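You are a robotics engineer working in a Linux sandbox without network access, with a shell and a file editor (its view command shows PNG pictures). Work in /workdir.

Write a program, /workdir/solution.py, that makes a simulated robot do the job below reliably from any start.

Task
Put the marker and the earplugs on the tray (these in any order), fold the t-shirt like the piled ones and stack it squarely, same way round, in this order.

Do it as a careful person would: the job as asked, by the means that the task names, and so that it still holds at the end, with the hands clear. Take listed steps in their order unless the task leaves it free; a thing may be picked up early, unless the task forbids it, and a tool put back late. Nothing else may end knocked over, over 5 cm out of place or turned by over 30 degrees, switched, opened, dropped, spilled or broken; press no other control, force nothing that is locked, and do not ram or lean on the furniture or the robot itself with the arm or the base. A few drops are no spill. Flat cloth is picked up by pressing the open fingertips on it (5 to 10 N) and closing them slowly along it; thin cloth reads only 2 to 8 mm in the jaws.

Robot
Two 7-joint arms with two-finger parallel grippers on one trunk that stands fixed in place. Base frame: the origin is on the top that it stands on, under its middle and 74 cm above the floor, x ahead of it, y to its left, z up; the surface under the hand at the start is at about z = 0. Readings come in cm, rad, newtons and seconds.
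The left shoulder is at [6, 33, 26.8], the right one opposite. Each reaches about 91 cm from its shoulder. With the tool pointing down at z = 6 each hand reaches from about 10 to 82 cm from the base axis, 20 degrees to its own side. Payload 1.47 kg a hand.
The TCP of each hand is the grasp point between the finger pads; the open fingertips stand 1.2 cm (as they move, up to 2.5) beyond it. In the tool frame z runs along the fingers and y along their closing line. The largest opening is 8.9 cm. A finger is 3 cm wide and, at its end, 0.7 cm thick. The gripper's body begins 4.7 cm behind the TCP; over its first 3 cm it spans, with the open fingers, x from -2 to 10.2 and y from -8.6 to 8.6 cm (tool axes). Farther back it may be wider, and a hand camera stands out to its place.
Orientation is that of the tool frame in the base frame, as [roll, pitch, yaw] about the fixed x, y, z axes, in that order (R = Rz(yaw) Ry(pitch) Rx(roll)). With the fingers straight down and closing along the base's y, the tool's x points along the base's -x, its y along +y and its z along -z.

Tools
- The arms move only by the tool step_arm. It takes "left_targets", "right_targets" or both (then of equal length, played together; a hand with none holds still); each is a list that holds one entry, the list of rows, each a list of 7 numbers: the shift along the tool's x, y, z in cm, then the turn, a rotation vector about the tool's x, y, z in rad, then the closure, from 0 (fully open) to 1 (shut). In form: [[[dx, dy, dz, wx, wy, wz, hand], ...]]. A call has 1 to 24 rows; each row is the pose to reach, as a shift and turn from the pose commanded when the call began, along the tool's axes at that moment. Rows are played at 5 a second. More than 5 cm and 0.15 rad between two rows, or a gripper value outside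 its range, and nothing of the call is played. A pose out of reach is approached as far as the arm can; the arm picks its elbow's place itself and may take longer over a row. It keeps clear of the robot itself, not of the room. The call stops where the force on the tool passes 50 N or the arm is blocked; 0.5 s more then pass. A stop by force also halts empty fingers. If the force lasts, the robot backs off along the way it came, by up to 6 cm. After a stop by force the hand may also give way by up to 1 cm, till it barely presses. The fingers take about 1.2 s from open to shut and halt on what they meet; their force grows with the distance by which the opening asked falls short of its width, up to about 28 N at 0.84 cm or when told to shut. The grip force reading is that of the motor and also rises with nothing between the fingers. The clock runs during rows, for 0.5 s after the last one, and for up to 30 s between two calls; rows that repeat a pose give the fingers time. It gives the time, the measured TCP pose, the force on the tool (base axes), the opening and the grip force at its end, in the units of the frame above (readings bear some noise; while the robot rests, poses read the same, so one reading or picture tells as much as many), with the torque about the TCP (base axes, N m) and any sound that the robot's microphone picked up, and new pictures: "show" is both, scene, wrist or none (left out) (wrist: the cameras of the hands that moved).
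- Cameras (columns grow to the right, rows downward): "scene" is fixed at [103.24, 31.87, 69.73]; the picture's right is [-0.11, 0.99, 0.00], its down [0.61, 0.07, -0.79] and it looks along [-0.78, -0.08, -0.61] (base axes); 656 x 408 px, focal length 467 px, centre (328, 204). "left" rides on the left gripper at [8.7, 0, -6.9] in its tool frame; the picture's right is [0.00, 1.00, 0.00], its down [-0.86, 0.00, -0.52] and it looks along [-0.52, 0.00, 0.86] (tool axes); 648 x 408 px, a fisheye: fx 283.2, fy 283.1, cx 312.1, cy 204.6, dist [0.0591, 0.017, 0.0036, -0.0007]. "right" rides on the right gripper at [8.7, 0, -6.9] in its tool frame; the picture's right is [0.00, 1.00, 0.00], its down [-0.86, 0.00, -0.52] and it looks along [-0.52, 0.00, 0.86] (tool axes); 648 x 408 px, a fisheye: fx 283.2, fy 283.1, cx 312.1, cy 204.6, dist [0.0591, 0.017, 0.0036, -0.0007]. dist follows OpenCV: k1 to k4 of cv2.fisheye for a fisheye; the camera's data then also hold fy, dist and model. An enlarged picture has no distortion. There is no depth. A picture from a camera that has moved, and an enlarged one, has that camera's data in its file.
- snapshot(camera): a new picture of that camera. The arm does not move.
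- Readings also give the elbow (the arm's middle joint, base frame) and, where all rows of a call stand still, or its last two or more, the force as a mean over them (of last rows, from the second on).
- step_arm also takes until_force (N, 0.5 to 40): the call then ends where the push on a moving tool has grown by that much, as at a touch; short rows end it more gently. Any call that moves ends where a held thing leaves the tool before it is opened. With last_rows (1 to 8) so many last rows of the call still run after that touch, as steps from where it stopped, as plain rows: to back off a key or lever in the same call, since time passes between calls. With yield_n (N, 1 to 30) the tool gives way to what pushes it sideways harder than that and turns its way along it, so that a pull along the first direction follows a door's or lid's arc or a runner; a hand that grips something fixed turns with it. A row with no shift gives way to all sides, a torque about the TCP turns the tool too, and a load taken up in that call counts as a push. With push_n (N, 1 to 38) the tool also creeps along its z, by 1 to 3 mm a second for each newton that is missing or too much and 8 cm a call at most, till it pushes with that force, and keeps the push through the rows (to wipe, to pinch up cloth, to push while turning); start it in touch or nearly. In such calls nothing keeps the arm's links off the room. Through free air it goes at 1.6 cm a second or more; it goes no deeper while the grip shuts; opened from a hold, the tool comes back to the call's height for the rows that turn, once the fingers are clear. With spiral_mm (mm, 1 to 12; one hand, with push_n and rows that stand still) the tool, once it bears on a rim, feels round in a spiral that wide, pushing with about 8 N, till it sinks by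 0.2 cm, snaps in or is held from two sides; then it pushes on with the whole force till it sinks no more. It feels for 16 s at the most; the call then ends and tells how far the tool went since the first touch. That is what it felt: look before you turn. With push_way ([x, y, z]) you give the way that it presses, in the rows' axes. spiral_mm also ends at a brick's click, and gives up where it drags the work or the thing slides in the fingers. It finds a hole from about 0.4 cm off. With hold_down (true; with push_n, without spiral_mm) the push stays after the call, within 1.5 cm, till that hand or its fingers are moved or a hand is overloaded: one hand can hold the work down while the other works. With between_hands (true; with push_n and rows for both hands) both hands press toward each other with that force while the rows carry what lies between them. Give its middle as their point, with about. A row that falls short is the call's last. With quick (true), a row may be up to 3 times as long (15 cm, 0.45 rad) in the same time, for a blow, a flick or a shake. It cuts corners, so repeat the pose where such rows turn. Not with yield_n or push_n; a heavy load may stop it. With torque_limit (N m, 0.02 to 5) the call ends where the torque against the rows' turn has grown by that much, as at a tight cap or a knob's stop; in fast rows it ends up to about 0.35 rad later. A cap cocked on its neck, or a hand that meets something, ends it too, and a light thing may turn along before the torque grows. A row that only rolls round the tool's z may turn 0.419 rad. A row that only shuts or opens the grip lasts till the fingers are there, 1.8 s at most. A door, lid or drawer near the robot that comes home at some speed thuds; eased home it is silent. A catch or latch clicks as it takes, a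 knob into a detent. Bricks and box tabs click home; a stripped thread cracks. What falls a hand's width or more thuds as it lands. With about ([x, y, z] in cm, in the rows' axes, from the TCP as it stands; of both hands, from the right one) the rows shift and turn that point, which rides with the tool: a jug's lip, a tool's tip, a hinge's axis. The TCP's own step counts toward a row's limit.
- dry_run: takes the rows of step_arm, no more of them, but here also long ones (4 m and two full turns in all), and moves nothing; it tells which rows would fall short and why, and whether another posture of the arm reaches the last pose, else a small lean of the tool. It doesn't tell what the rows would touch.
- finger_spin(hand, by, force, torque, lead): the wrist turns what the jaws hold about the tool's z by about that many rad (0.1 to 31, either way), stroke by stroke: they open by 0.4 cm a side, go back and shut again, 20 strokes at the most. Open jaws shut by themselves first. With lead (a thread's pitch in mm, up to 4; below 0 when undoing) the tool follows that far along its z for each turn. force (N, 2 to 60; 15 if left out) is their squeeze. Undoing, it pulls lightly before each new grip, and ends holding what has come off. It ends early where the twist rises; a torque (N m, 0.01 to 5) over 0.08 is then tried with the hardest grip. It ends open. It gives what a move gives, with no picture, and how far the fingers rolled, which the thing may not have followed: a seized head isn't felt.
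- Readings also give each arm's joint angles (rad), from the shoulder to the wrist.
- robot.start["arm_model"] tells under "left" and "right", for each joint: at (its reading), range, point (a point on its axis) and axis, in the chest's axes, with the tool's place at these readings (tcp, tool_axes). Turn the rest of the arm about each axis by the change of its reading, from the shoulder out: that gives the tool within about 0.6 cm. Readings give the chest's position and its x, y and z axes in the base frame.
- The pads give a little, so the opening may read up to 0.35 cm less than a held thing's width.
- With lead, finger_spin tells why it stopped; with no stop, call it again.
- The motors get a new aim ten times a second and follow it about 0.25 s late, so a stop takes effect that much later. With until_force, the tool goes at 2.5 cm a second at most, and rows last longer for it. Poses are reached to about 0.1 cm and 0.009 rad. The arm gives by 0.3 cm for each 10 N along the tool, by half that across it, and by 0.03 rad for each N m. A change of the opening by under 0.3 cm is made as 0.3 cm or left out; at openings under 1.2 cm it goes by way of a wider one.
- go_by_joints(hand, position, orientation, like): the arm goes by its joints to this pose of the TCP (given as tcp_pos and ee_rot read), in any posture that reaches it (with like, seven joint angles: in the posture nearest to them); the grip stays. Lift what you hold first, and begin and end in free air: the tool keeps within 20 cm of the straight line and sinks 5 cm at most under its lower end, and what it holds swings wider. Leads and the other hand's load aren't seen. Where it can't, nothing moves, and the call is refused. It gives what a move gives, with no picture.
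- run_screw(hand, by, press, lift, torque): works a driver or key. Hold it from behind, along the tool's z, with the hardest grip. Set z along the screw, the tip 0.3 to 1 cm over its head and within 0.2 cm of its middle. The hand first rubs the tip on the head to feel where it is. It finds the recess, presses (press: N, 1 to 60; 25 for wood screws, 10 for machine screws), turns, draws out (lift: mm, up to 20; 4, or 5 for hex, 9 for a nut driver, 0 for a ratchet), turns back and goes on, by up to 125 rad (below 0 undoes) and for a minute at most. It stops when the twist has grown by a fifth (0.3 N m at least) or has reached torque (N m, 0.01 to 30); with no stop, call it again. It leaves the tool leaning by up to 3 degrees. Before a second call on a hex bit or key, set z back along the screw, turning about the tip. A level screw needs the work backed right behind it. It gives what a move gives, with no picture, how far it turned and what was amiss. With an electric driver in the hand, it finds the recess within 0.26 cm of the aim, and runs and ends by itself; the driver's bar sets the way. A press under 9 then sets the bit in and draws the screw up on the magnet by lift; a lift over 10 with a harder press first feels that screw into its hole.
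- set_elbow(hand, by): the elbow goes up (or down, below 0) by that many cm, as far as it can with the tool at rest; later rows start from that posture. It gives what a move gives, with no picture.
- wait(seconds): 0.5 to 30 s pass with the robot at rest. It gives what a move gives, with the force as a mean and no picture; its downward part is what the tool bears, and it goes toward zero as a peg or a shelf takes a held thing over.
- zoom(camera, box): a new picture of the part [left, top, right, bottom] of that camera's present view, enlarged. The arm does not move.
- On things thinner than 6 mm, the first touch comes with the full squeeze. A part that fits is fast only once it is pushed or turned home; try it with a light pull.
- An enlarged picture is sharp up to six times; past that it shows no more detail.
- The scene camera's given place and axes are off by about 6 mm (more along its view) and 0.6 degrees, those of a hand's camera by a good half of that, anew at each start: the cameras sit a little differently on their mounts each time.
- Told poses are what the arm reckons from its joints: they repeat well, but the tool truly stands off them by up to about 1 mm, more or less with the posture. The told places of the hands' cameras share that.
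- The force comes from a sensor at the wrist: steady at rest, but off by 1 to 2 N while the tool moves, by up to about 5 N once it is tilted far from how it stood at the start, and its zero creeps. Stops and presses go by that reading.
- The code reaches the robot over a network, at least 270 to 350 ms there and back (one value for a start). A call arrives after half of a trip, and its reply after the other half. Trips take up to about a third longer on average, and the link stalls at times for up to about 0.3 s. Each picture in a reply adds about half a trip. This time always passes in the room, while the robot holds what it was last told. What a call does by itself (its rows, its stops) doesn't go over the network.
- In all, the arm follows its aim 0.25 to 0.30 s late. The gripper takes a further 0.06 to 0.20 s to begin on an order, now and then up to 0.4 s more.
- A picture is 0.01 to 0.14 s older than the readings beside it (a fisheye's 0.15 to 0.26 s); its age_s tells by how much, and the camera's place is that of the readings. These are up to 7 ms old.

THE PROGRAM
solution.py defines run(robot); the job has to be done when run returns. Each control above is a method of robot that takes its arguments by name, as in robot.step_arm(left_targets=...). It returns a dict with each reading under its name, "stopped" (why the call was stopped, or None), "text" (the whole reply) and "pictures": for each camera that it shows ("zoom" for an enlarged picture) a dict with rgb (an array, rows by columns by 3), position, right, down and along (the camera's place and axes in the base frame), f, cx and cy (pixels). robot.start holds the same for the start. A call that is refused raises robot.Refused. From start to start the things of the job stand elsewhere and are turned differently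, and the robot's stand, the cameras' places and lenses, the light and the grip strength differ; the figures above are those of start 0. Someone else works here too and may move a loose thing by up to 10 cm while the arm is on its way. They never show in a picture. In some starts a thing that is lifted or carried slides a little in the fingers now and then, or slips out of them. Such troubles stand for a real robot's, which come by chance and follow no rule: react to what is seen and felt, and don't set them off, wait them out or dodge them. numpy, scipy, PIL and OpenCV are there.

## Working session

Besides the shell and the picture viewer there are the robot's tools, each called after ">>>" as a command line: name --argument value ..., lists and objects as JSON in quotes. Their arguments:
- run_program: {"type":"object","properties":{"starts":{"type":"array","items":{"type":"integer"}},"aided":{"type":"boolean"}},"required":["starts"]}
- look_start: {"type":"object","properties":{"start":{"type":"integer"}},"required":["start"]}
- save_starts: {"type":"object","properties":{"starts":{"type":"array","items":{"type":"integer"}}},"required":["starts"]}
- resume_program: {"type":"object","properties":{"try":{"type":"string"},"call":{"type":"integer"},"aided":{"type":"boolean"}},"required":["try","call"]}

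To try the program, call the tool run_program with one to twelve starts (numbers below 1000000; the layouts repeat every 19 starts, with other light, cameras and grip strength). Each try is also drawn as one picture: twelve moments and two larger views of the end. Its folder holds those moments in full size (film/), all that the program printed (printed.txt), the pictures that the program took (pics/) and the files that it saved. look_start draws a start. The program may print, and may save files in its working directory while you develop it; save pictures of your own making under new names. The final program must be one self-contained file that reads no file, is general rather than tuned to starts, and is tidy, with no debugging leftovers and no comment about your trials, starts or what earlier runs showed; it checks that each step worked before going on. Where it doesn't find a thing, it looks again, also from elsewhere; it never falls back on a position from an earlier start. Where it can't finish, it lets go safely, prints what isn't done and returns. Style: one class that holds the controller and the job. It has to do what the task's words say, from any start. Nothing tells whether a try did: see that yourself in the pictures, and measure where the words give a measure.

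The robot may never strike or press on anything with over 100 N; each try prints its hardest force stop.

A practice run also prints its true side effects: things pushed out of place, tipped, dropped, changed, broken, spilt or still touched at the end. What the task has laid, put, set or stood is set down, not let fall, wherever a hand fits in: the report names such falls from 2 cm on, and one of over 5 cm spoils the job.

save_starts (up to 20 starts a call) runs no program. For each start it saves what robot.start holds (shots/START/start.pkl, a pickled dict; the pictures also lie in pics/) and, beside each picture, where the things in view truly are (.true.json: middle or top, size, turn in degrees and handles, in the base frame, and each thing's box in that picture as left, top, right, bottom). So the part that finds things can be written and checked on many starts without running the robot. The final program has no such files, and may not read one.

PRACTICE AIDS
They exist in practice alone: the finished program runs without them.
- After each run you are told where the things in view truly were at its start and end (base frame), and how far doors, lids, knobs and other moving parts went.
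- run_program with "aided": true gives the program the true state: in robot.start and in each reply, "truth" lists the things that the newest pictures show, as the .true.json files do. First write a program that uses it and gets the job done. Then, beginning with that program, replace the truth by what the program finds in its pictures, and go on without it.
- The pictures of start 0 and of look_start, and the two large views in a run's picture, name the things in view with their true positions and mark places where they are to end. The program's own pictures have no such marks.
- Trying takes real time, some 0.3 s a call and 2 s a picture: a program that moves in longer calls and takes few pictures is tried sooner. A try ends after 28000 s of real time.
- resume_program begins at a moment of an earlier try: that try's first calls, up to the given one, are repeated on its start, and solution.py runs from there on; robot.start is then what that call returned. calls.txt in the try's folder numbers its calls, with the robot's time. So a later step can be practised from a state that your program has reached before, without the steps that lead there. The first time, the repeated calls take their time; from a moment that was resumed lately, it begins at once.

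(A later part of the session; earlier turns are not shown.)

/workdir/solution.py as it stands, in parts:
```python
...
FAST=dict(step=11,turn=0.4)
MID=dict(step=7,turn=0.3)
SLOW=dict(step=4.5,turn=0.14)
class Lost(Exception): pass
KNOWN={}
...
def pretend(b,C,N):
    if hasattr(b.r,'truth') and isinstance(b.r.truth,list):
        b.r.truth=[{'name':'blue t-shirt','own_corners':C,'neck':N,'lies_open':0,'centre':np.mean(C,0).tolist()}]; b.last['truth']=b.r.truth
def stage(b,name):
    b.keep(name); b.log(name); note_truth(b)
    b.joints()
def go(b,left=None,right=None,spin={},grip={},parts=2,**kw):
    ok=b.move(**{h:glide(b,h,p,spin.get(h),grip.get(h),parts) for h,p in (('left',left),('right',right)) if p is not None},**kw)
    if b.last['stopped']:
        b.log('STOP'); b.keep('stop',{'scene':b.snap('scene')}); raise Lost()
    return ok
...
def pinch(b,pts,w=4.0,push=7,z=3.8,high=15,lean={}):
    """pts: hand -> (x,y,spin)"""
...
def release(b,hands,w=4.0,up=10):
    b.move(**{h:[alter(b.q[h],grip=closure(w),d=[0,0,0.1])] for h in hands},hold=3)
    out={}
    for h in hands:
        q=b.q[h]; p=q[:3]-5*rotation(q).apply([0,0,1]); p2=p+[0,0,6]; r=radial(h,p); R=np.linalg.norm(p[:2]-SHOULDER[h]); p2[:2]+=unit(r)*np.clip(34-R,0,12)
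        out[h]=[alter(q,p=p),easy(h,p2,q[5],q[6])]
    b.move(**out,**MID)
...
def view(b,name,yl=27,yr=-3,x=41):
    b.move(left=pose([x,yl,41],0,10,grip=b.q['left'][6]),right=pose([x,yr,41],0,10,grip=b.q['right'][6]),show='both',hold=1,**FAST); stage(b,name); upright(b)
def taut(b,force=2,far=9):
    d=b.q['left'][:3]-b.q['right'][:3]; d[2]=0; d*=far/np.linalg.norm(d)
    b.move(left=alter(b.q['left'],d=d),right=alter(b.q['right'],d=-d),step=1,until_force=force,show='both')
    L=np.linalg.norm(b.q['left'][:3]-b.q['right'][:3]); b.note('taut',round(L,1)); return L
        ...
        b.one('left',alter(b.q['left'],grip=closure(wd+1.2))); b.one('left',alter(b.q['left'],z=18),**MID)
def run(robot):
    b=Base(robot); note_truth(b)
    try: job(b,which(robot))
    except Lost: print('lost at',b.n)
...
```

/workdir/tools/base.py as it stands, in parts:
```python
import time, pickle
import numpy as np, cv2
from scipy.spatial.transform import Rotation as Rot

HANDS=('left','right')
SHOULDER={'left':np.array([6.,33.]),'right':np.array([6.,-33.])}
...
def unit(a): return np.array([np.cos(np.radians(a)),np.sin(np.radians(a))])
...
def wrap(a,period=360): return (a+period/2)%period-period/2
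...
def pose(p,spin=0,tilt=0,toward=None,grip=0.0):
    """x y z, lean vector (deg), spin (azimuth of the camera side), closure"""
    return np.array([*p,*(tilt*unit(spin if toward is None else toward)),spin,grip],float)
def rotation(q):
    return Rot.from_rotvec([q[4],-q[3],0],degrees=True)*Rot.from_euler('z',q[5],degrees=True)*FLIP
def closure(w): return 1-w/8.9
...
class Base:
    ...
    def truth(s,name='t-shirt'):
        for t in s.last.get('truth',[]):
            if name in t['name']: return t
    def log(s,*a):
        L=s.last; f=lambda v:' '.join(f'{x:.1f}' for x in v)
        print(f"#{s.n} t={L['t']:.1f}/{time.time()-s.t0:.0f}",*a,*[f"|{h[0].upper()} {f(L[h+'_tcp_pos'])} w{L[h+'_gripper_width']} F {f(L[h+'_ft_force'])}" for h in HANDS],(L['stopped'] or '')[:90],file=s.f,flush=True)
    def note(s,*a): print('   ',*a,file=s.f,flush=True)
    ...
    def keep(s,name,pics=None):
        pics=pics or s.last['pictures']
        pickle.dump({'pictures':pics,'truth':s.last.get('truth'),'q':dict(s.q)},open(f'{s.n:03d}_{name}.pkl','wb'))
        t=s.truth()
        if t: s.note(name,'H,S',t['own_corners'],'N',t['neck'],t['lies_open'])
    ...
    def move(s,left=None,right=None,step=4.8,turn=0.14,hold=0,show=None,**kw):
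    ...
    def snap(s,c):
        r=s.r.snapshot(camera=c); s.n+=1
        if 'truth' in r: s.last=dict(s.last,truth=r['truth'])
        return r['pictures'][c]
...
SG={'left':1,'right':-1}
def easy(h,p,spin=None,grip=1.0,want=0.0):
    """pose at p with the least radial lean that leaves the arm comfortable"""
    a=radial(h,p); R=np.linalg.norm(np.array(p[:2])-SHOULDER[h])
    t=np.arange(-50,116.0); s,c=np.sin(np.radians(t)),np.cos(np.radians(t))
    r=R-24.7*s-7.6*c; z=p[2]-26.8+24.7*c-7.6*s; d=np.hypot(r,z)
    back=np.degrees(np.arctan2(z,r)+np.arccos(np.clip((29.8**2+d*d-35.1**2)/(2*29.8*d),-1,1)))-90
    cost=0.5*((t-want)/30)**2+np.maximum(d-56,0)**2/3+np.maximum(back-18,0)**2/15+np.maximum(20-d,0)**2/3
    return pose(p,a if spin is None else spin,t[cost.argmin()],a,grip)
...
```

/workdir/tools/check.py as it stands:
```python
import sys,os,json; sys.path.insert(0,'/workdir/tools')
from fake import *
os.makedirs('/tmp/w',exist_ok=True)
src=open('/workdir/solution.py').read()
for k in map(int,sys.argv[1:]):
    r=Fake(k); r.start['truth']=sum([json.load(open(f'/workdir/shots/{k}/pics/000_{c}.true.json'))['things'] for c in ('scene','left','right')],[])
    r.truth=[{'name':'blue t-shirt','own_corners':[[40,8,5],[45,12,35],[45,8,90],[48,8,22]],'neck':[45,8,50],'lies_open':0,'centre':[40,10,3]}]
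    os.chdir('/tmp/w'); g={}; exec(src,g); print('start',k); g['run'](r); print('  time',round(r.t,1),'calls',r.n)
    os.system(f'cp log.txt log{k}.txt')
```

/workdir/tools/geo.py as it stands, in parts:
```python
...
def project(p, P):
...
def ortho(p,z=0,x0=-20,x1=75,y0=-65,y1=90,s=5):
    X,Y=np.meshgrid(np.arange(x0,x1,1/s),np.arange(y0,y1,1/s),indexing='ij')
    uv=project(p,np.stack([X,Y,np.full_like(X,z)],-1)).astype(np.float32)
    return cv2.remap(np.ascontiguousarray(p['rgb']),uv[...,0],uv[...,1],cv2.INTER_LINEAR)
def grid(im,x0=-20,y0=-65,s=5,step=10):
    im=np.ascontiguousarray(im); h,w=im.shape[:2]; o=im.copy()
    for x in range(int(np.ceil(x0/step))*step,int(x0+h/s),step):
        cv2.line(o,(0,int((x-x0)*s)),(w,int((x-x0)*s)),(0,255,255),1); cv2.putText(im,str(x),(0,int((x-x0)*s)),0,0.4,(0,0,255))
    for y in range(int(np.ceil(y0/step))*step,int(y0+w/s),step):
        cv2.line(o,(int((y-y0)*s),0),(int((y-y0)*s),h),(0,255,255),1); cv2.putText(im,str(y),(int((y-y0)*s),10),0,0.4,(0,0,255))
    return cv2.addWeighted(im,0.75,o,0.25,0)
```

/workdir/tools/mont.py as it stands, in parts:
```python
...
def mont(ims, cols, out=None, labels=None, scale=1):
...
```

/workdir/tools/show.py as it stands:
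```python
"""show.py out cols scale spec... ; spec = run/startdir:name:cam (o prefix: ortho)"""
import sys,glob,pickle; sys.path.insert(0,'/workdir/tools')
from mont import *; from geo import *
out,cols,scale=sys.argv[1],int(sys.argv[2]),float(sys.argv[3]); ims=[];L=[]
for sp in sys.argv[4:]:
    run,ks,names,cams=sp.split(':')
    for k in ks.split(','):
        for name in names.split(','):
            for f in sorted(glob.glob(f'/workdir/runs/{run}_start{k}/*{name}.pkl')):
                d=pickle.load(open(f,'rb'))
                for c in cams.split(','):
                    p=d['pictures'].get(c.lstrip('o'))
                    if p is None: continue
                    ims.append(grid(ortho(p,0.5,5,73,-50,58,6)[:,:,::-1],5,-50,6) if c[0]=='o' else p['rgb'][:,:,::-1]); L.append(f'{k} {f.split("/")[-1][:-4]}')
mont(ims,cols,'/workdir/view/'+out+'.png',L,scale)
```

View /workdir/view/a.png

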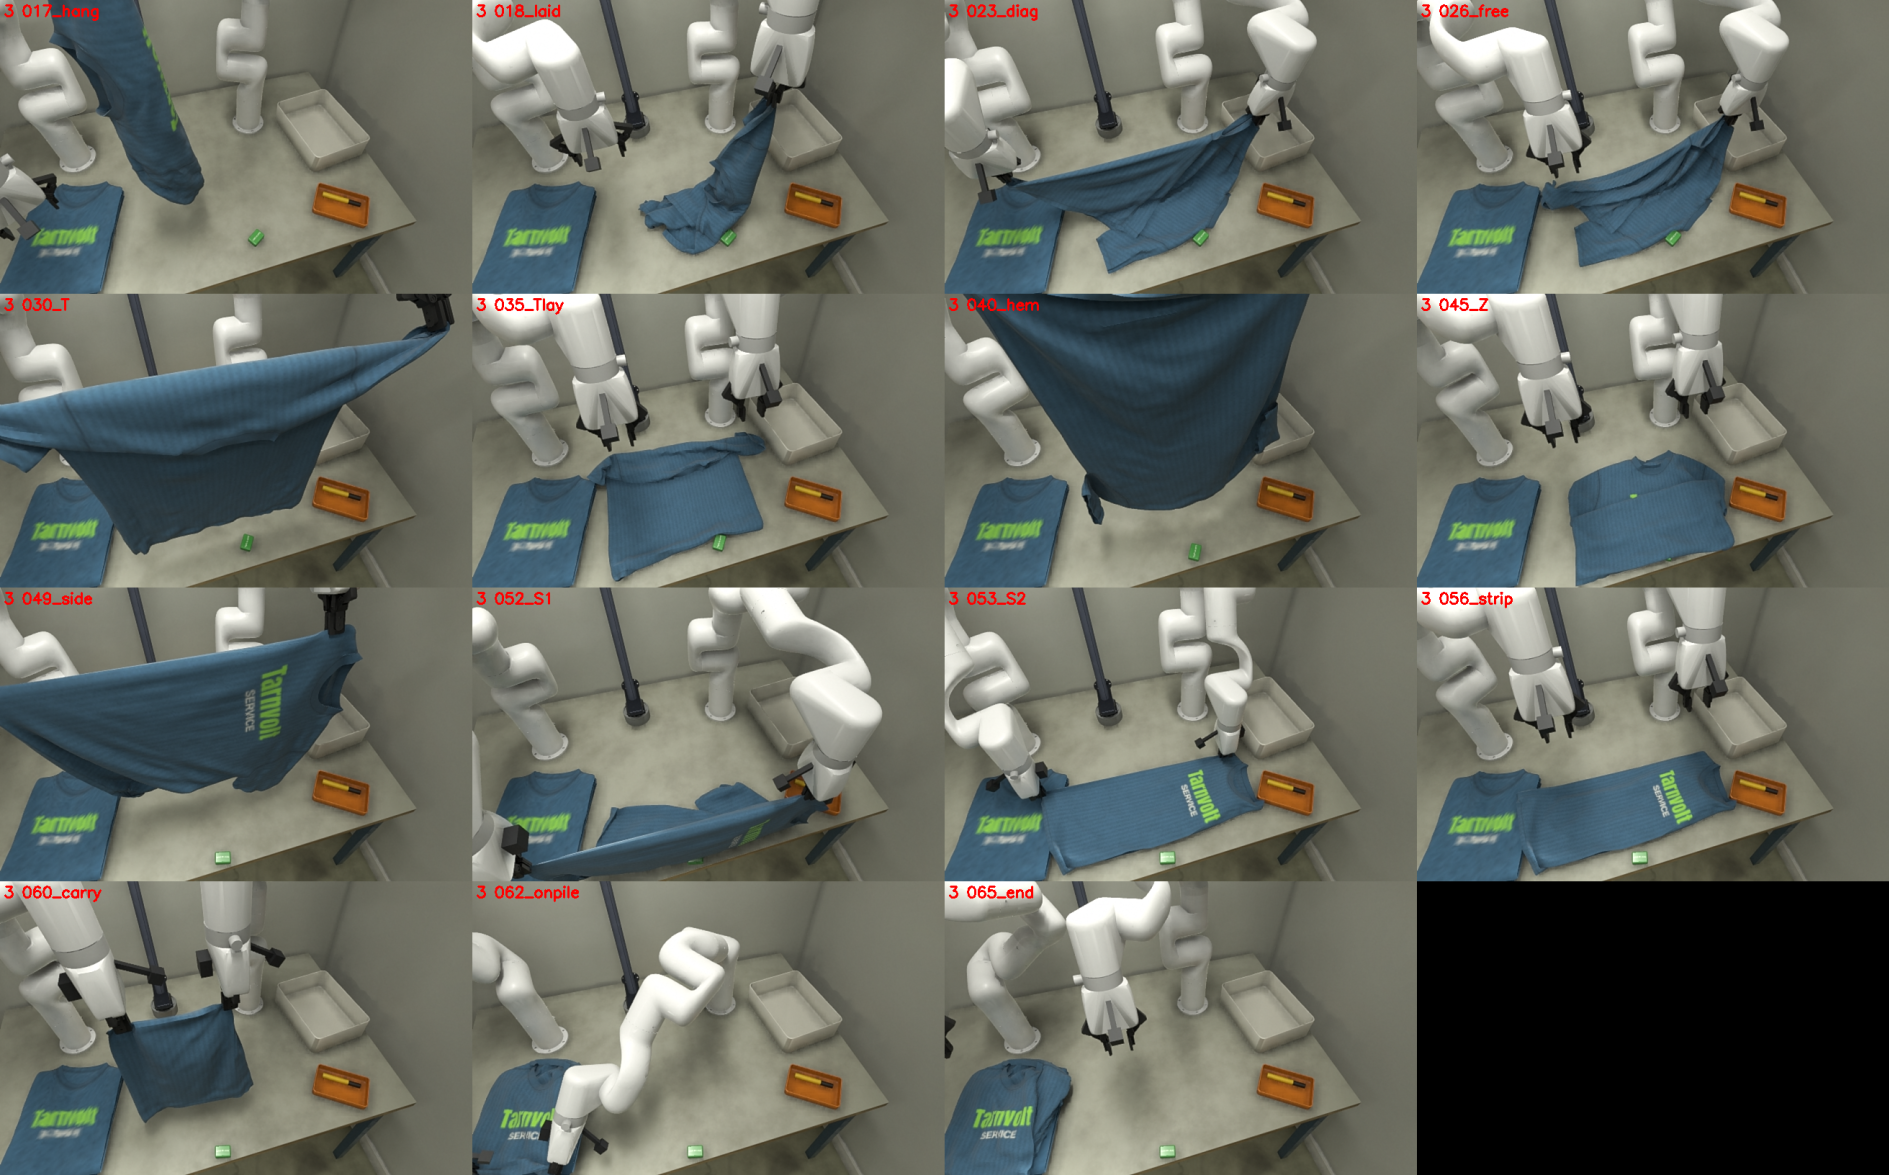

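View /workdir/view/b.png

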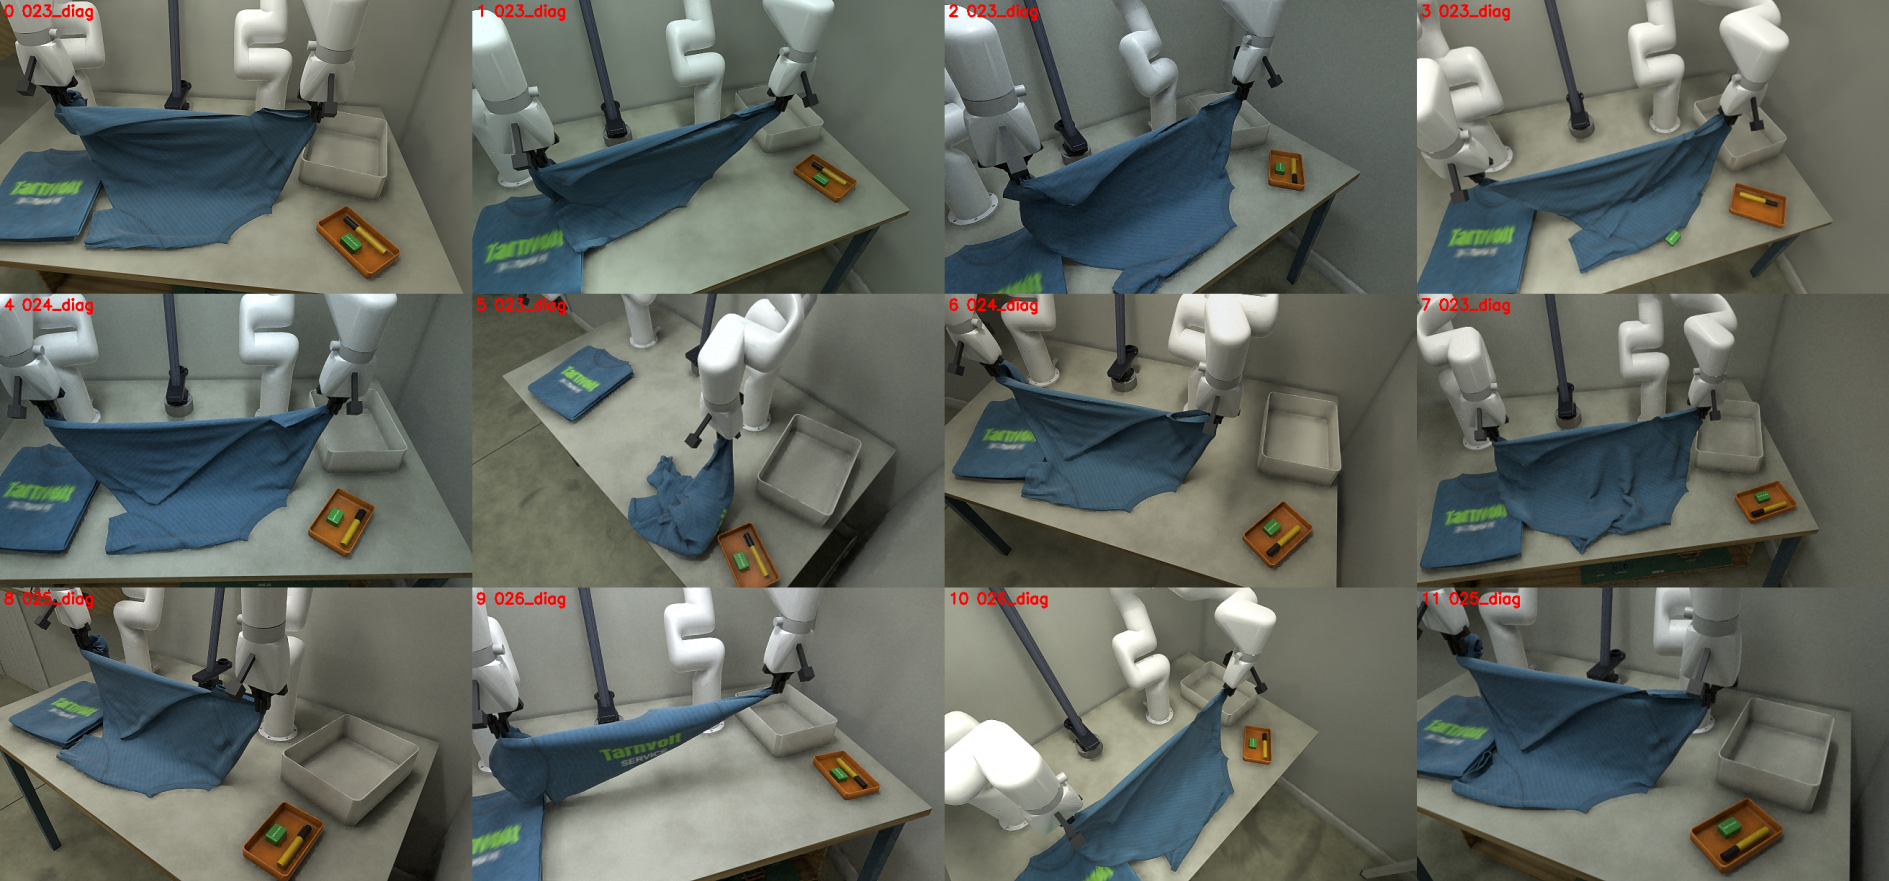

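```bash
cd /workdir && python3 - <<'E'
import json
t=json.load(open('shots/3/pics/000_scene.true.json'))
for x in t['things']: print({k:v for k,v in x.items() if k!='box'})
E
cat tools/mont.py; python3 tools/show.py a 3 0.95 007:3:strip,end:oleft,oright 007:3:end:right 007:3:carry:scene
```

```text
{'name': 'marker', 'centre': [48.2, -4.8, 0.8], 'size': [12.4, 2.0, 1.7], 'yaw': -2.0, 'tilt': 34, 'foot_top_z': [-0.5, 2.0]}
{'name': 'tray', 'centre': [51.0, 50.3, 1.4], 'size': [17.0, 11.0, 2.8], 'yaw': -126.0, 'tilt': 0, 'foot_top_z': [0.0, 2.8]}
{'name': 'earplugs', 'centre': [48.7, 25.5, 1.0], 'size': [4.5, 3.2, 2.0], 'yaw': -4.0, 'tilt': 0, 'foot_top_z': [0.0, 2.0]}
{'name': 'blue t-shirt', 'centre': [30.1, 10.5, 4.1], 'corners': [[40.2, 4.1, 0.8], [37.6, 23.4, 0.9], [19.8, 17.6, 0.9], [23.6, 2.0, 5.8]], 'top_z': 13.1, 'own_corners': [[39.6, 11.8, 0.9], [29.3, 8.3, 0.1], [38.7, 21.2, 0.8], [37.7, 4.0, 0.1]], 'lies_open': 0.12, 'neck': [19.5, 14.0, 0.4]}
{'name': 'washing basket', 'centre': [20.1, 57.1, 4.5], 'size': [30.0, 23.0, 9.0], 'yaw': -174.0, 'tilt': 0, 'foot_top_z': [0.0, 9.0]}
import sys, cv2, numpy as np
def mont(ims, cols, out=None, labels=None, scale=1):
    h=max(i.shape[0] for i in ims); w=max(i.shape[1] for i in ims)
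    rows=(len(ims)+cols-1)//cols
    M=np.zeros((rows*h,cols*w,3),np.uint8)
    for k,i in enumerate(ims):
        if i.ndim==2: i=cv2.cvtColor(i,cv2.COLOR_GRAY2BGR)
        i=i.copy()
        if labels: cv2.putText(i,str(labels[k]),(5,22),0,0.7,(0,0,255),2)
        M[k//cols*h:k//cols*h+i.shape[0],k%cols*w:k%cols*w+i.shape[1]]=i
    if scale!=1: M=cv2.resize(M,None,fx=scale,fy=scale,interpolation=cv2.INTER_AREA if scale<1 else cv2.INTER_CUBIC)
    if out: cv2.imwrite(out,M)
    return M
if __name__=='__main__':
    out=sys.argv[1]; cols=int(sys.argv[2]); scale=float(sys.argv[3]); fs=sys.argv[4:]
    mont([cv2.imread(f) for f in fs],cols,out,[f.split('/')[-1][:-4] for f in fs],scale)
```

View /workdir/view/a.png

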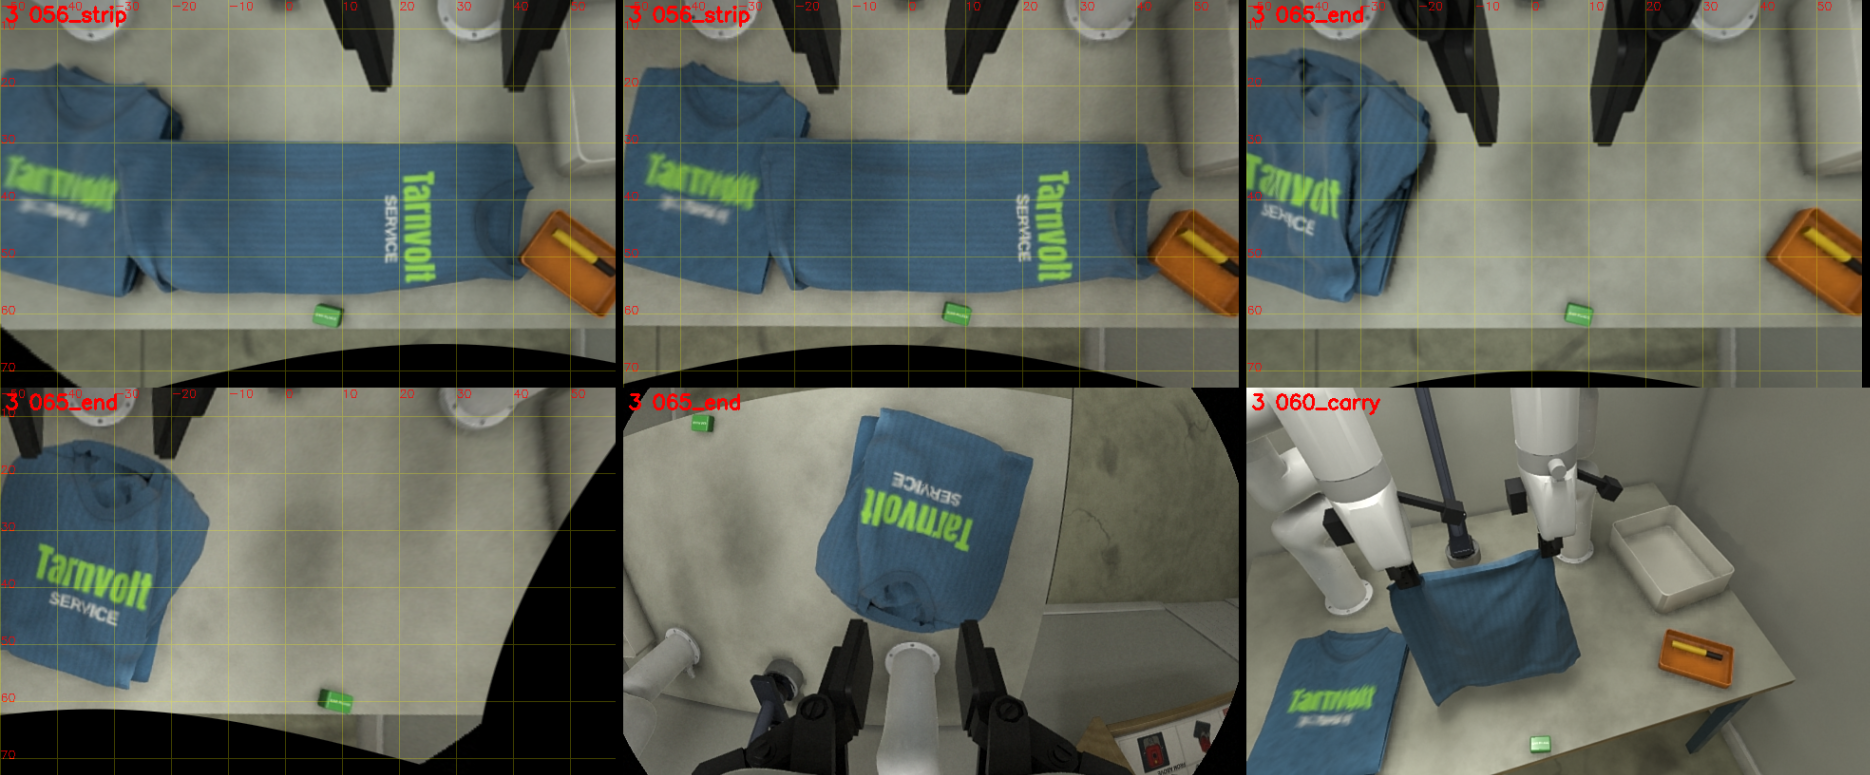

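```bash
cd /workdir && cp exp.py tools/exp007.py && python3 - <<'E'
src=open('exp.py').read()
head=src[:src.index('def run(robot):')]
geo=open('tools/geo.py').read().split('def grid')[0].replace('import numpy as np, cv2\n','')
open('tools/head.py','w').write(head+geo)
E
cat > exp.py <<'E'
def blue(p,z=0.5,box=(15,68,-55,50),s=4):
    im=ortho(p,z,*box,s).astype(np.float32); R,G,B=im.transpose(2,0,1)
    return (B-R)/(B+R+8)>0.13
def strip(b,y):
    m=blue(b.last['pictures']['left' if y>5 else 'right'])
    col=m[:,int((y+55)*4)]; i=np.flatnonzero(col[40:])+40
    return (15+i[0]/4,15+(i[-1]+1)/4) if len(i) else (30,57)
def run(robot):
    b=Base(robot); KNOWN['slow']=4; KNOWN['pile']={'centre':[36.1,-34.1,3],'yaw':76}
    if robot.start['t']==0:
        b.move(left=pose([42,36,59.8],-90,grip=1),right=pose([42,-25.8,59.5],-90,grip=1),**FAST)
    try: job(b)
    except Lost: print('lost at',b.n)
def job(b):
    if b.last['left_gripper_width']<1:
        L=taut(b,2.5,4); stage(b,'side')
        yl=31; yr=yl-L; x0=30
        go(b,left=[[x0+3,yl,58]],right=[[x0+3,yr,60]],hold=3,**MID)
        def path(h,pts): return [easy(h,[x0+x,yl if h=='left' else yr,z],-90) for x,z in pts]
        b.move(left=path('left',[(4,51),(21,40),(35,27)]),right=path('right',[(4,53),(18.5,43),(31,31)]),show='both',**SLOW); stage(b,'S1')
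        b.move(left=path('left',[(3,6),(0.3,3.8)]),right=path('right',[(3,9.5),(0.3,7.3)]),show='both',**SLOW); stage(b,'S2')
        release(b,HANDS); view(b,'strip',28,-4)
    for y in (-8,3,15,25,32): b.note(y,strip(b,y))
    pretend(b,[[33,-30,4],[54,-30,4],[33,25,1],[54,25,1]],[43,35,1])
    N=np.array(b.truth()['neck']); ym=N[1]+2-35.5; xa,xb=strip(b,ym); xc=(xa+xb)/2
    half=9; W=5
    b.move(left=pose([54,20,25],0,grip=closure(W)),right=pose([33,-8,25],0,grip=closure(W)),**FAST)
    pinch(b,{'left':(xc+half,ym,0),'right':(xc-half,ym,0)},w=W,push=8,z=4.3)
    pl=KNOWN['pile']; pc=np.array(pl['centre'][:2]); psi=90+wrap(pl['yaw']-90,180); v=unit(psi-90)
    m=(b.q['left'][:2]+b.q['right'][:2])/2
    def pair(P,z,a):
        out={}
        for h in HANDS:
            p=np.array([*(P+SG[h]*(half+0.3)*unit(a)),z]); q=easy(h,p,a)
            if h=='left' and a>60:
                for t in range(0,46):
                    w=p-24.7*rotation(pose(p,a,t,a+180)).apply([0,0,1]); R=np.linalg.norm(w[:2]-SHOULDER[h])
                    if np.hypot(R-6,w[2]-26.8+4)<61: break
                q=pose(p,a,t,a+180,1.0)
            out[h]=q
        return out
    def carry(*steps,**kw):
        Q=[pair(*s) for s in steps]; b.move(**{h:[q[h] for q in Q] for h in HANDS},**kw)
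        if b.last['stopped']: b.log('STOP'); b.keep('stop',{'scene':b.snap('scene')}); raise Lost()
    carry((m,20,0),(m,42,0),show='both',**SLOW); stage(b,'lift')
    carry((m,43,45),(np.array([40,-3]),44,psi),hold=1,**SLOW)
    tipp=pc-17*v
    carry((tipp+2*v,44,psi),hold=4,show='both',**SLOW); stage(b,'carry')
    carry((tipp+2*v,40.5,psi),(tipp+13*v,35,psi),(tipp+23*v,26,psi),show='both',step=3,turn=0.14); stage(b,'land')
    carry((tipp+32*v,14,psi),(tipp+34.3*v,8.3,psi),show='both',step=3,turn=0.14)
    stage(b,'onpile'); release(b,HANDS)
    b.move(left=pose([44,2,36],0,15,grip=closure(4)),right=pose([pc[0]+3,pc[1],41],0,8,grip=closure(4)),show='both',hold=1,**FAST); stage(b,'end')
E
cat tools/base.py tools/head.py exp.py > solution.py && python3 tools/check.py 3 && cat /tmp/w/log3.txt | grep -v '^    l' | cut -c1-150
```

```text
start 3
  !! call 10 {'arms': (2.73, 4)}
  !! call 11 {'arms': (2.73, 11)}
  !! call 12 {'arms': (1.69, 7)}
  !! call 13 {'arms': (1.91, 3)}
  !! call 14 {'shelf': (-48.43, 8)}
  !! call 15 {'shelf': (-51.01, 12)}
  !! call 16 {'shelf': (-50.98, 1)}
  !! call 19 {'shelf': (-45.45, 3)}
  time 44.1 calls 19
    taut 69.8
    side H,S [[40, 8, 5], [45, 12, 35], [45, 8, 90], [48, 8, 22]] N [45, 8, 50] 0
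#2 t=4.9/0 side |L 42.0 40.0 59.8 w0.4 F 0.0 0.0 0.0 |R 42.0 -29.8 59.5 w0.4 F 0.0 0.0 0.0 
    S1 H,S [[40, 8, 5], [45, 12, 35], [45, 8, 90], [48, 8, 22]] N [45, 8, 50] 0
#4 t=10.2/0 S1 |L 65.0 31.0 27.0 w0.4 F 0.0 0.0 0.0 |R 61.1 -38.8 31.1 w0.4 F 0.0 0.0 0.0 
    S2 H,S [[40, 8, 5], [45, 12, 35], [45, 8, 90], [48, 8, 22]] N [45, 8, 50] 0
#5 t=13.1/0 S2 |L 30.3 31.0 3.8 w0.4 F 0.0 0.0 0.0 |R 30.4 -38.8 7.3 w0.4 F 0.0 0.0 0.0 
    strip H,S [[40, 8, 5], [45, 12, 35], [45, 8, 90], [48, 8, 22]] N [45, 8, 50] 0
#8 t=18.0/0 strip |L 41.0 28.0 41.0 w4.0 F 0.0 0.0 0.0 |R 41.0 -4.0 41.0 w4.0 F 0.0 0.0 0.0 
    -8 (30, 57)
    3 (np.float64(25.0), np.float64(39.75))
    15 (np.float64(25.0), np.float64(36.25))
    25 (30, 57)
    32 (30, 57)
#11 t=24.2/0 pinched 8 5 |L 41.2 1.5 4.3 w0.4 F 0.0 0.0 0.0 |R 23.3 1.5 4.3 w0.4 F 0.0 0.0 0.0 
#12 t=26.8/0 lift |L 41.6 1.5 42.0 w0.4 F 0.0 0.0 0.0 |R 23.0 1.5 42.0 w0.4 F 0.0 0.0 0.0 
    carry H,S [[33, -30, 4], [54, -30, 4], [33, 25, 1], [54, 25, 1]] N [43, 35, 1] 0
#14 t=33.1/1 carry |L 23.8 -21.5 44.0 w0.4 F 0.0 0.0 0.0 |R 19.3 -39.5 44.0 w0.4 F 0.0 0.0 0.0 
#15 t=36.4/1 land |L 44.2 -26.5 26.0 w0.4 F 0.0 0.0 0.0 |R 39.7 -44.6 26.0 w0.4 F 0.0 0.0 0.0 
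    onpile H,S [[33, -30, 4], [54, -30, 4], [33, 25, 1], [54, 25, 1]] N [43, 35, 1] 0
#16 t=39.0/1 onpile |L 55.1 -29.3 8.3 w0.4 F 0.0 0.0 0.0 |R 50.6 -47.3 8.3 w0.4 F 0.0 0.0 0.0 
    end H,S [[33, -30, 4], [54, -30, 4], [33, 25, 1], [54, 25, 1]] N [43, 35, 1] 0
#19 t=44.1/1 end |L 44.0 2.0 36.0 w4.0 F 0.0 0.0 0.0 |R 39.1 -34.1 41.0 w4.0 F 0.0 0.0 0.0 
```

```bash
cd /workdir && sed -i 's/half=9; W=5/half=9.5; W=5/' exp.py && cat tools/base.py tools/head.py exp.py > solution.py && sed -n 47,51p runs/007_start3/calls.txt | cut -c1-200
```

```text
47 132.3 s step_arm
48 135.6 s step_arm
49 138.0 s step_arm
50 139.7 s step_arm
51 141.3 s step_arm
```

>>> resume_program --try "runs/007_start3" --call 49 --aided true

```text
start 3: the program ran to its end; ended at 190 s after 18 calls; force stops 0; side effects: none; picture: runs/008_start3/film.png
truly, at the start (base frame, cm): marker middle [48.2, -4.8, 0.8], turned -2.0 degrees; tray middle [51.0, 50.3, 1.4], turned -126.0 degrees; earplugs middle [48.7, 25.5, 1.0], turned -4.0 degrees; blue t-shirt middle [30.1, 10.5, 4.1], its own corners (two of the hem, then the upper outer ends) [[39.6, 11.8, 0.9], [29.3, 8.3, 0.1], [38.7, 21.2, 0.8], [37.7, 4.0, 0.1]], the middle of its top edge [19.5, 14.0, 0.4], 12% lying open; washing basket middle [20.1, 57.1, 4.5], turned -174.0 degrees
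truly, at the end (base frame, cm): marker middle [49.0, 51.8, 1.2], turned 54.0 degrees; tray middle [50.9, 50.4, 1.4], turned -126.0 degrees; earplugs middle [59.8, 7.9, 1.0], turned 76.0 degrees; blue t-shirt middle [40.4, -35.7, 5.7], its own corners (two of the hem, then the upper outer ends) [[26.9, -36.3, 4.3], [29.3, -27.7, 5.3], [32.7, -31.7, 6.4], [33.7, -40.7, 5.2]], the middle of its top edge [20.6, -28.9, 5.4], 29% lying open; folded work shirt middle [36.1, -34.1, 2.9], turned 76.0 degrees; folded work shirt middle [34.6, -34.6, 0.9], turned 74.0 degrees
```

```bash
cd /workdir && grep -v '^    l' runs/008_start3/log.txt | cut -c1-170; python3 tools/show.py a 3 0.95 008:3:side,S1:scene 008:3:strip:oleft 008:3:lift,carry,land,onpile,end:scene 008:3:end:right
```

```text
    taut 64.1
    side H,S [[42.2, -24.4, 49.6], [44.1, -14.3, 20.9], [46.7, 27.8, 8.9], [39.0, 28.0, 40.8]] N [44.2, 42.3, 43.8] 0.16
#1 t=140.2/23 side |L 41.8 37.1 59.8 w0.4 F 0.4 -3.3 -2.4 |R 42.1 -27.0 59.6 w0.32 F -0.7 3.7 -0.6 stopped in row 3 (right hand): the force on the tool changed by as much
    S1 H,S [[60.4, -31.0, 20.8], [49.4, -22.1, 1.3], [38.8, 18.9, 0.1], [59.1, 21.1, 9.4]] N [64.7, 35.7, 11.0] 0.37
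#3 t=145.7/86 S1 |L 65.0 31.1 27.3 w0.4 F 0.2 -4.1 -0.5 |R 61.1 -33.0 31.1 w0.32 F 0.4 3.0 -0.1 
    S2 H,S [[37.5, -30.8, 4.1], [49.3, -22.3, 1.1], [34.6, 18.1, 0.1], [45.4, 20.9, 1.3]] N [43.2, 37.4, 0.2] 0.52
#4 t=149.0/130 S2 |L 30.4 31.2 4.0 w0.4 F 0.6 -3.6 -0.5 |R 30.6 -33.2 7.4 w0.36 F 0.5 2.9 0.9 
    strip H,S [[37.0, -29.0, 4.1], [49.3, -22.3, 1.0], [34.6, 17.5, 0.1], [45.4, 20.7, 1.4]] N [43.2, 37.3, 0.2] 0.54
#7 t=154.4/175 strip |L 41.0 28.2 41.0 w4.0 F 0.2 -0.3 -1.4 |R 41.0 -4.0 41.0 w3.96 F -0.8 -0.4 -0.3 
    -8 (np.float64(27.0), np.float64(58.25))
    3 (np.float64(27.25), np.float64(56.5))
    15 (np.float64(27.75), np.float64(56.0))
    25 (np.float64(28.25), np.float64(55.25))
    32 (np.float64(28.75), np.float64(53.5))
    SHORT right 1.5 0.01 []
#10 t=164.7/278 pinched 8 5 |L 51.7 3.8 3.2 w0.72 F 0.8 -1.3 6.8 |R 32.7 3.9 2.8 w0.36 F -0.3 -0.3 8.8 
#11 t=167.3/324 lift |L 52.0 3.8 41.3 w0.64 F -0.3 0.0 -2.5 |R 32.6 3.6 41.4 w0.32 F 1.1 0.0 -1.3 
    carry H,S [[23.9, -35.6, 9.9], [22.0, -27.0, 12.5], [21.0, -29.9, 18.8], [19.6, -35.9, 19.9]] N [16.7, -29.9, 7.5] 0.1
#13 t=175.6/424 carry |L 23.8 -21.0 43.2 w0.52 F 0.2 -0.5 -1.9 |R 19.2 -40.2 43.6 w0.32 F -0.3 -0.2 0.9 
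#14 t=179.3/477 land |L 44.2 -25.9 25.1 w0.52 F -0.3 -0.8 -1.2 |R 39.4 -45.4 25.5 w0.32 F -0.1 0.8 -0.3 
    onpile H,S [[27.0, -36.3, 4.3], [29.3, -27.7, 5.4], [32.8, -31.7, 6.5], [33.9, -40.7, 5.2]] N [20.7, -28.9, 5.6] 0.28
#15 t=182.4/523 onpile |L 55.1 -28.5 7.5 w0.52 F -1.6 -1.9 1.3 |R 50.2 -48.1 7.7 w0.32 F 0.3 1.5 1.3 
    end H,S [[26.9, -36.3, 4.3], [29.3, -27.7, 5.3], [32.7, -31.7, 6.4], [33.7, -40.7, 5.2]] N [20.6, -28.9, 5.4] 0.29
#18 t=189.5/579 end |L 43.9 2.0 35.3 w4.04 F -0.1 0.1 -1.2 |R 39.2 -34.4 40.5 w4.0 F -0.2 0.1 -0.1 
```

View /workdir/view/a.png

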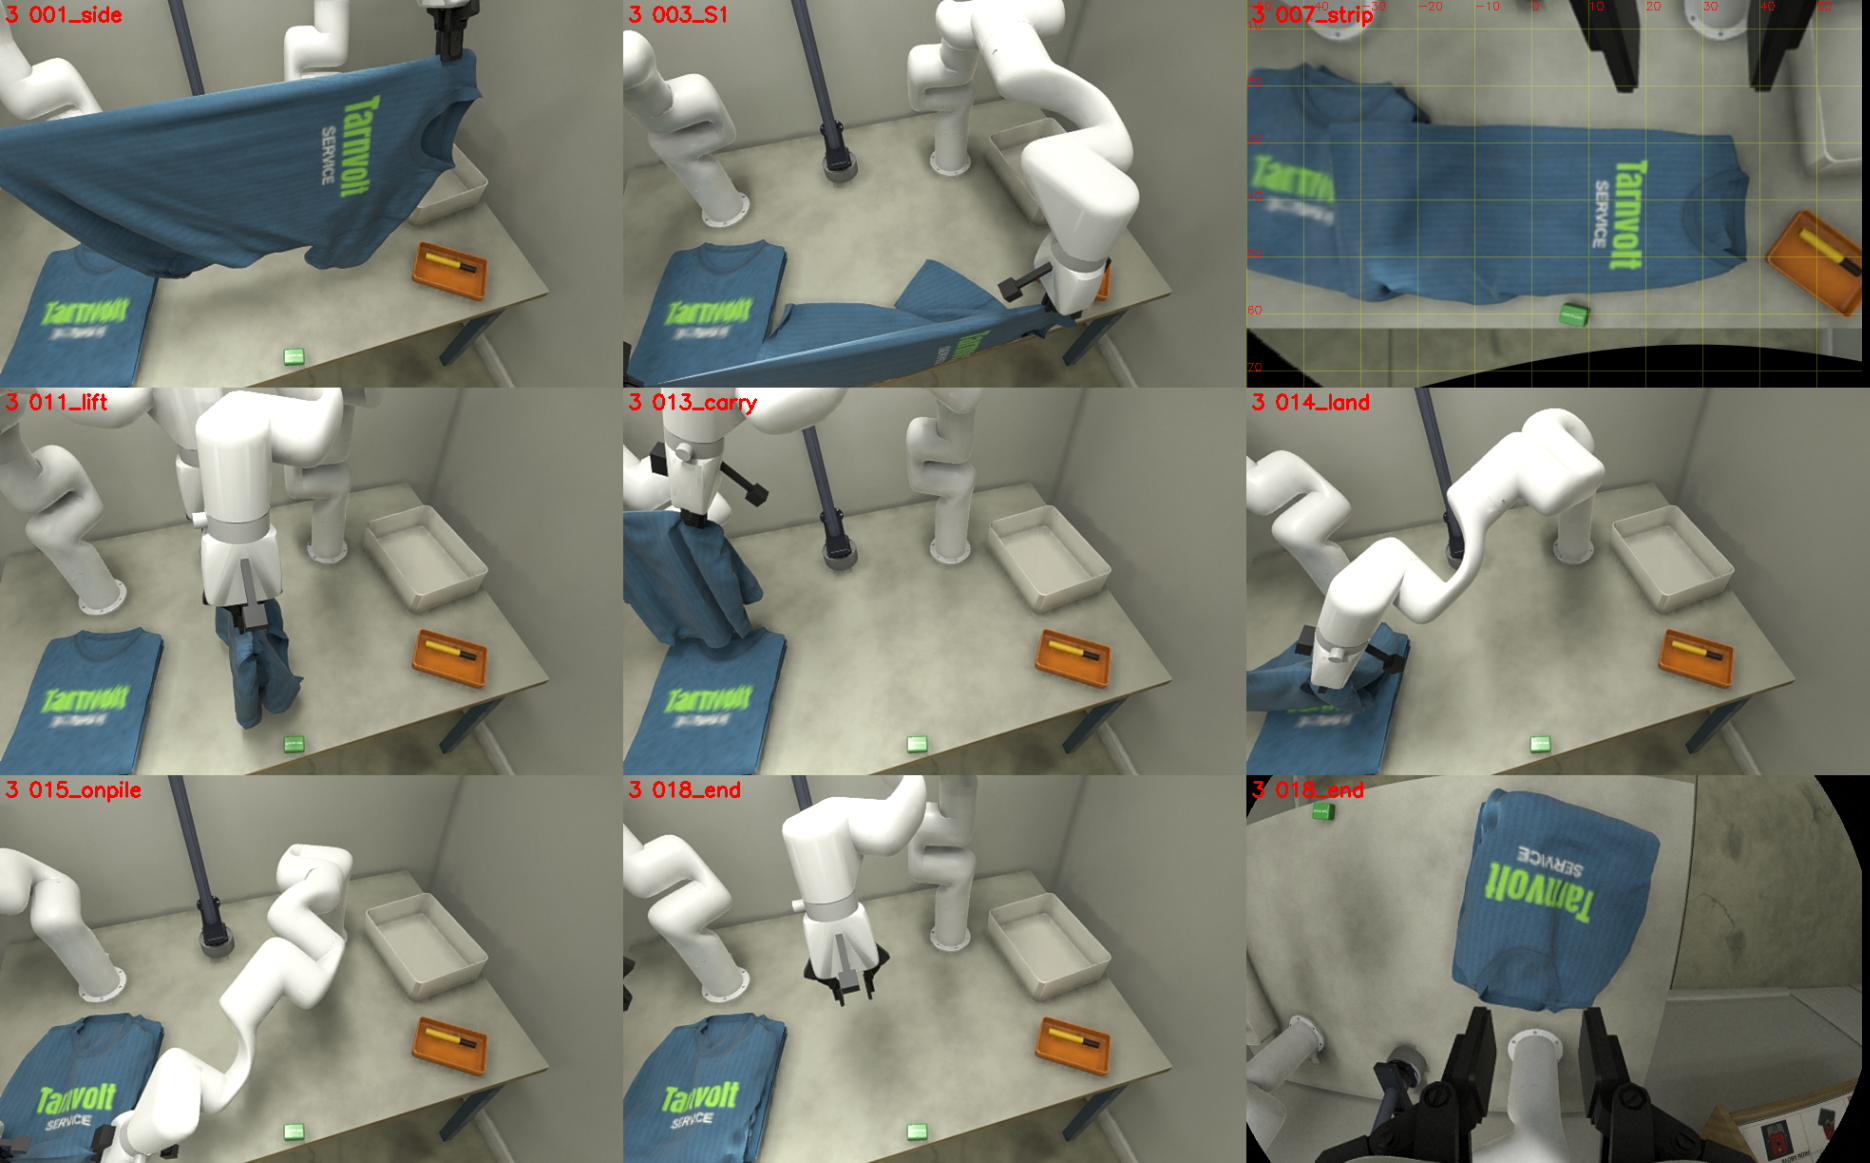

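```bash
cd /workdir && cat > tools/final.py <<'E'
import sys,glob,pickle; sys.path.insert(0,'/workdir/tools')
from mont import *; from geo import *
ims=[];L=[]
for d in sys.argv[1:]:
    for f in sorted(glob.glob(f'/workdir/runs/{d}/*end.pkl'))[-1:]:
        D=pickle.load(open(f,'rb'))
        im=grid(ortho(D['pictures']['right'],5,10,64,-60,-6,12)[:,:,::-1],10,-60,12)
        for t in D['truth'] or []:
            if 'folded' in t['name'] and t['centre'][2]>2:
                c=np.array(t['centre'][:2]); a=np.radians(t['yaw']); u=np.array([np.cos(a),np.sin(a)]); v=np.array([u[1],-u[0]]); print(t)
                P=np.array([c+i*13.5*u+j*v for i,j in ((1,18.3),(-1,18.3),(-1,-15.7),(1,-15.7))])
                cv2.polylines(im,[((P-[10,-60])[:,::-1]*12).astype(np.int32)],True,(0,0,255),1)
        ims.append(im); L.append(d)
        s=D['pictures']['scene']; uv=project(s,[38,-32,4]).astype(int); im=cv2.copyMakeBorder(s['rgb'][:,:,::-1],200,200,200,200,0)[uv[1]+92:uv[1]+308,uv[0]+92:uv[0]+308]
        ims.append(cv2.resize(im,None,fx=3,fy=3,interpolation=cv2.INTER_CUBIC)); L.append('')
mont(ims,min(4,len(ims)),'/workdir/view/a.png',L,1 if len(ims)<3 else 0.72)
E
python3 tools/final.py 008_start3
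```

```text
{'name': 'folded work shirt', 'centre': [36.1, -34.1, 2.9], 'size': [28.6, 37.2, 2.0], 'yaw': 76.0, 'tilt': 0, 'foot_top_z': [2.0, 3.9]}
```

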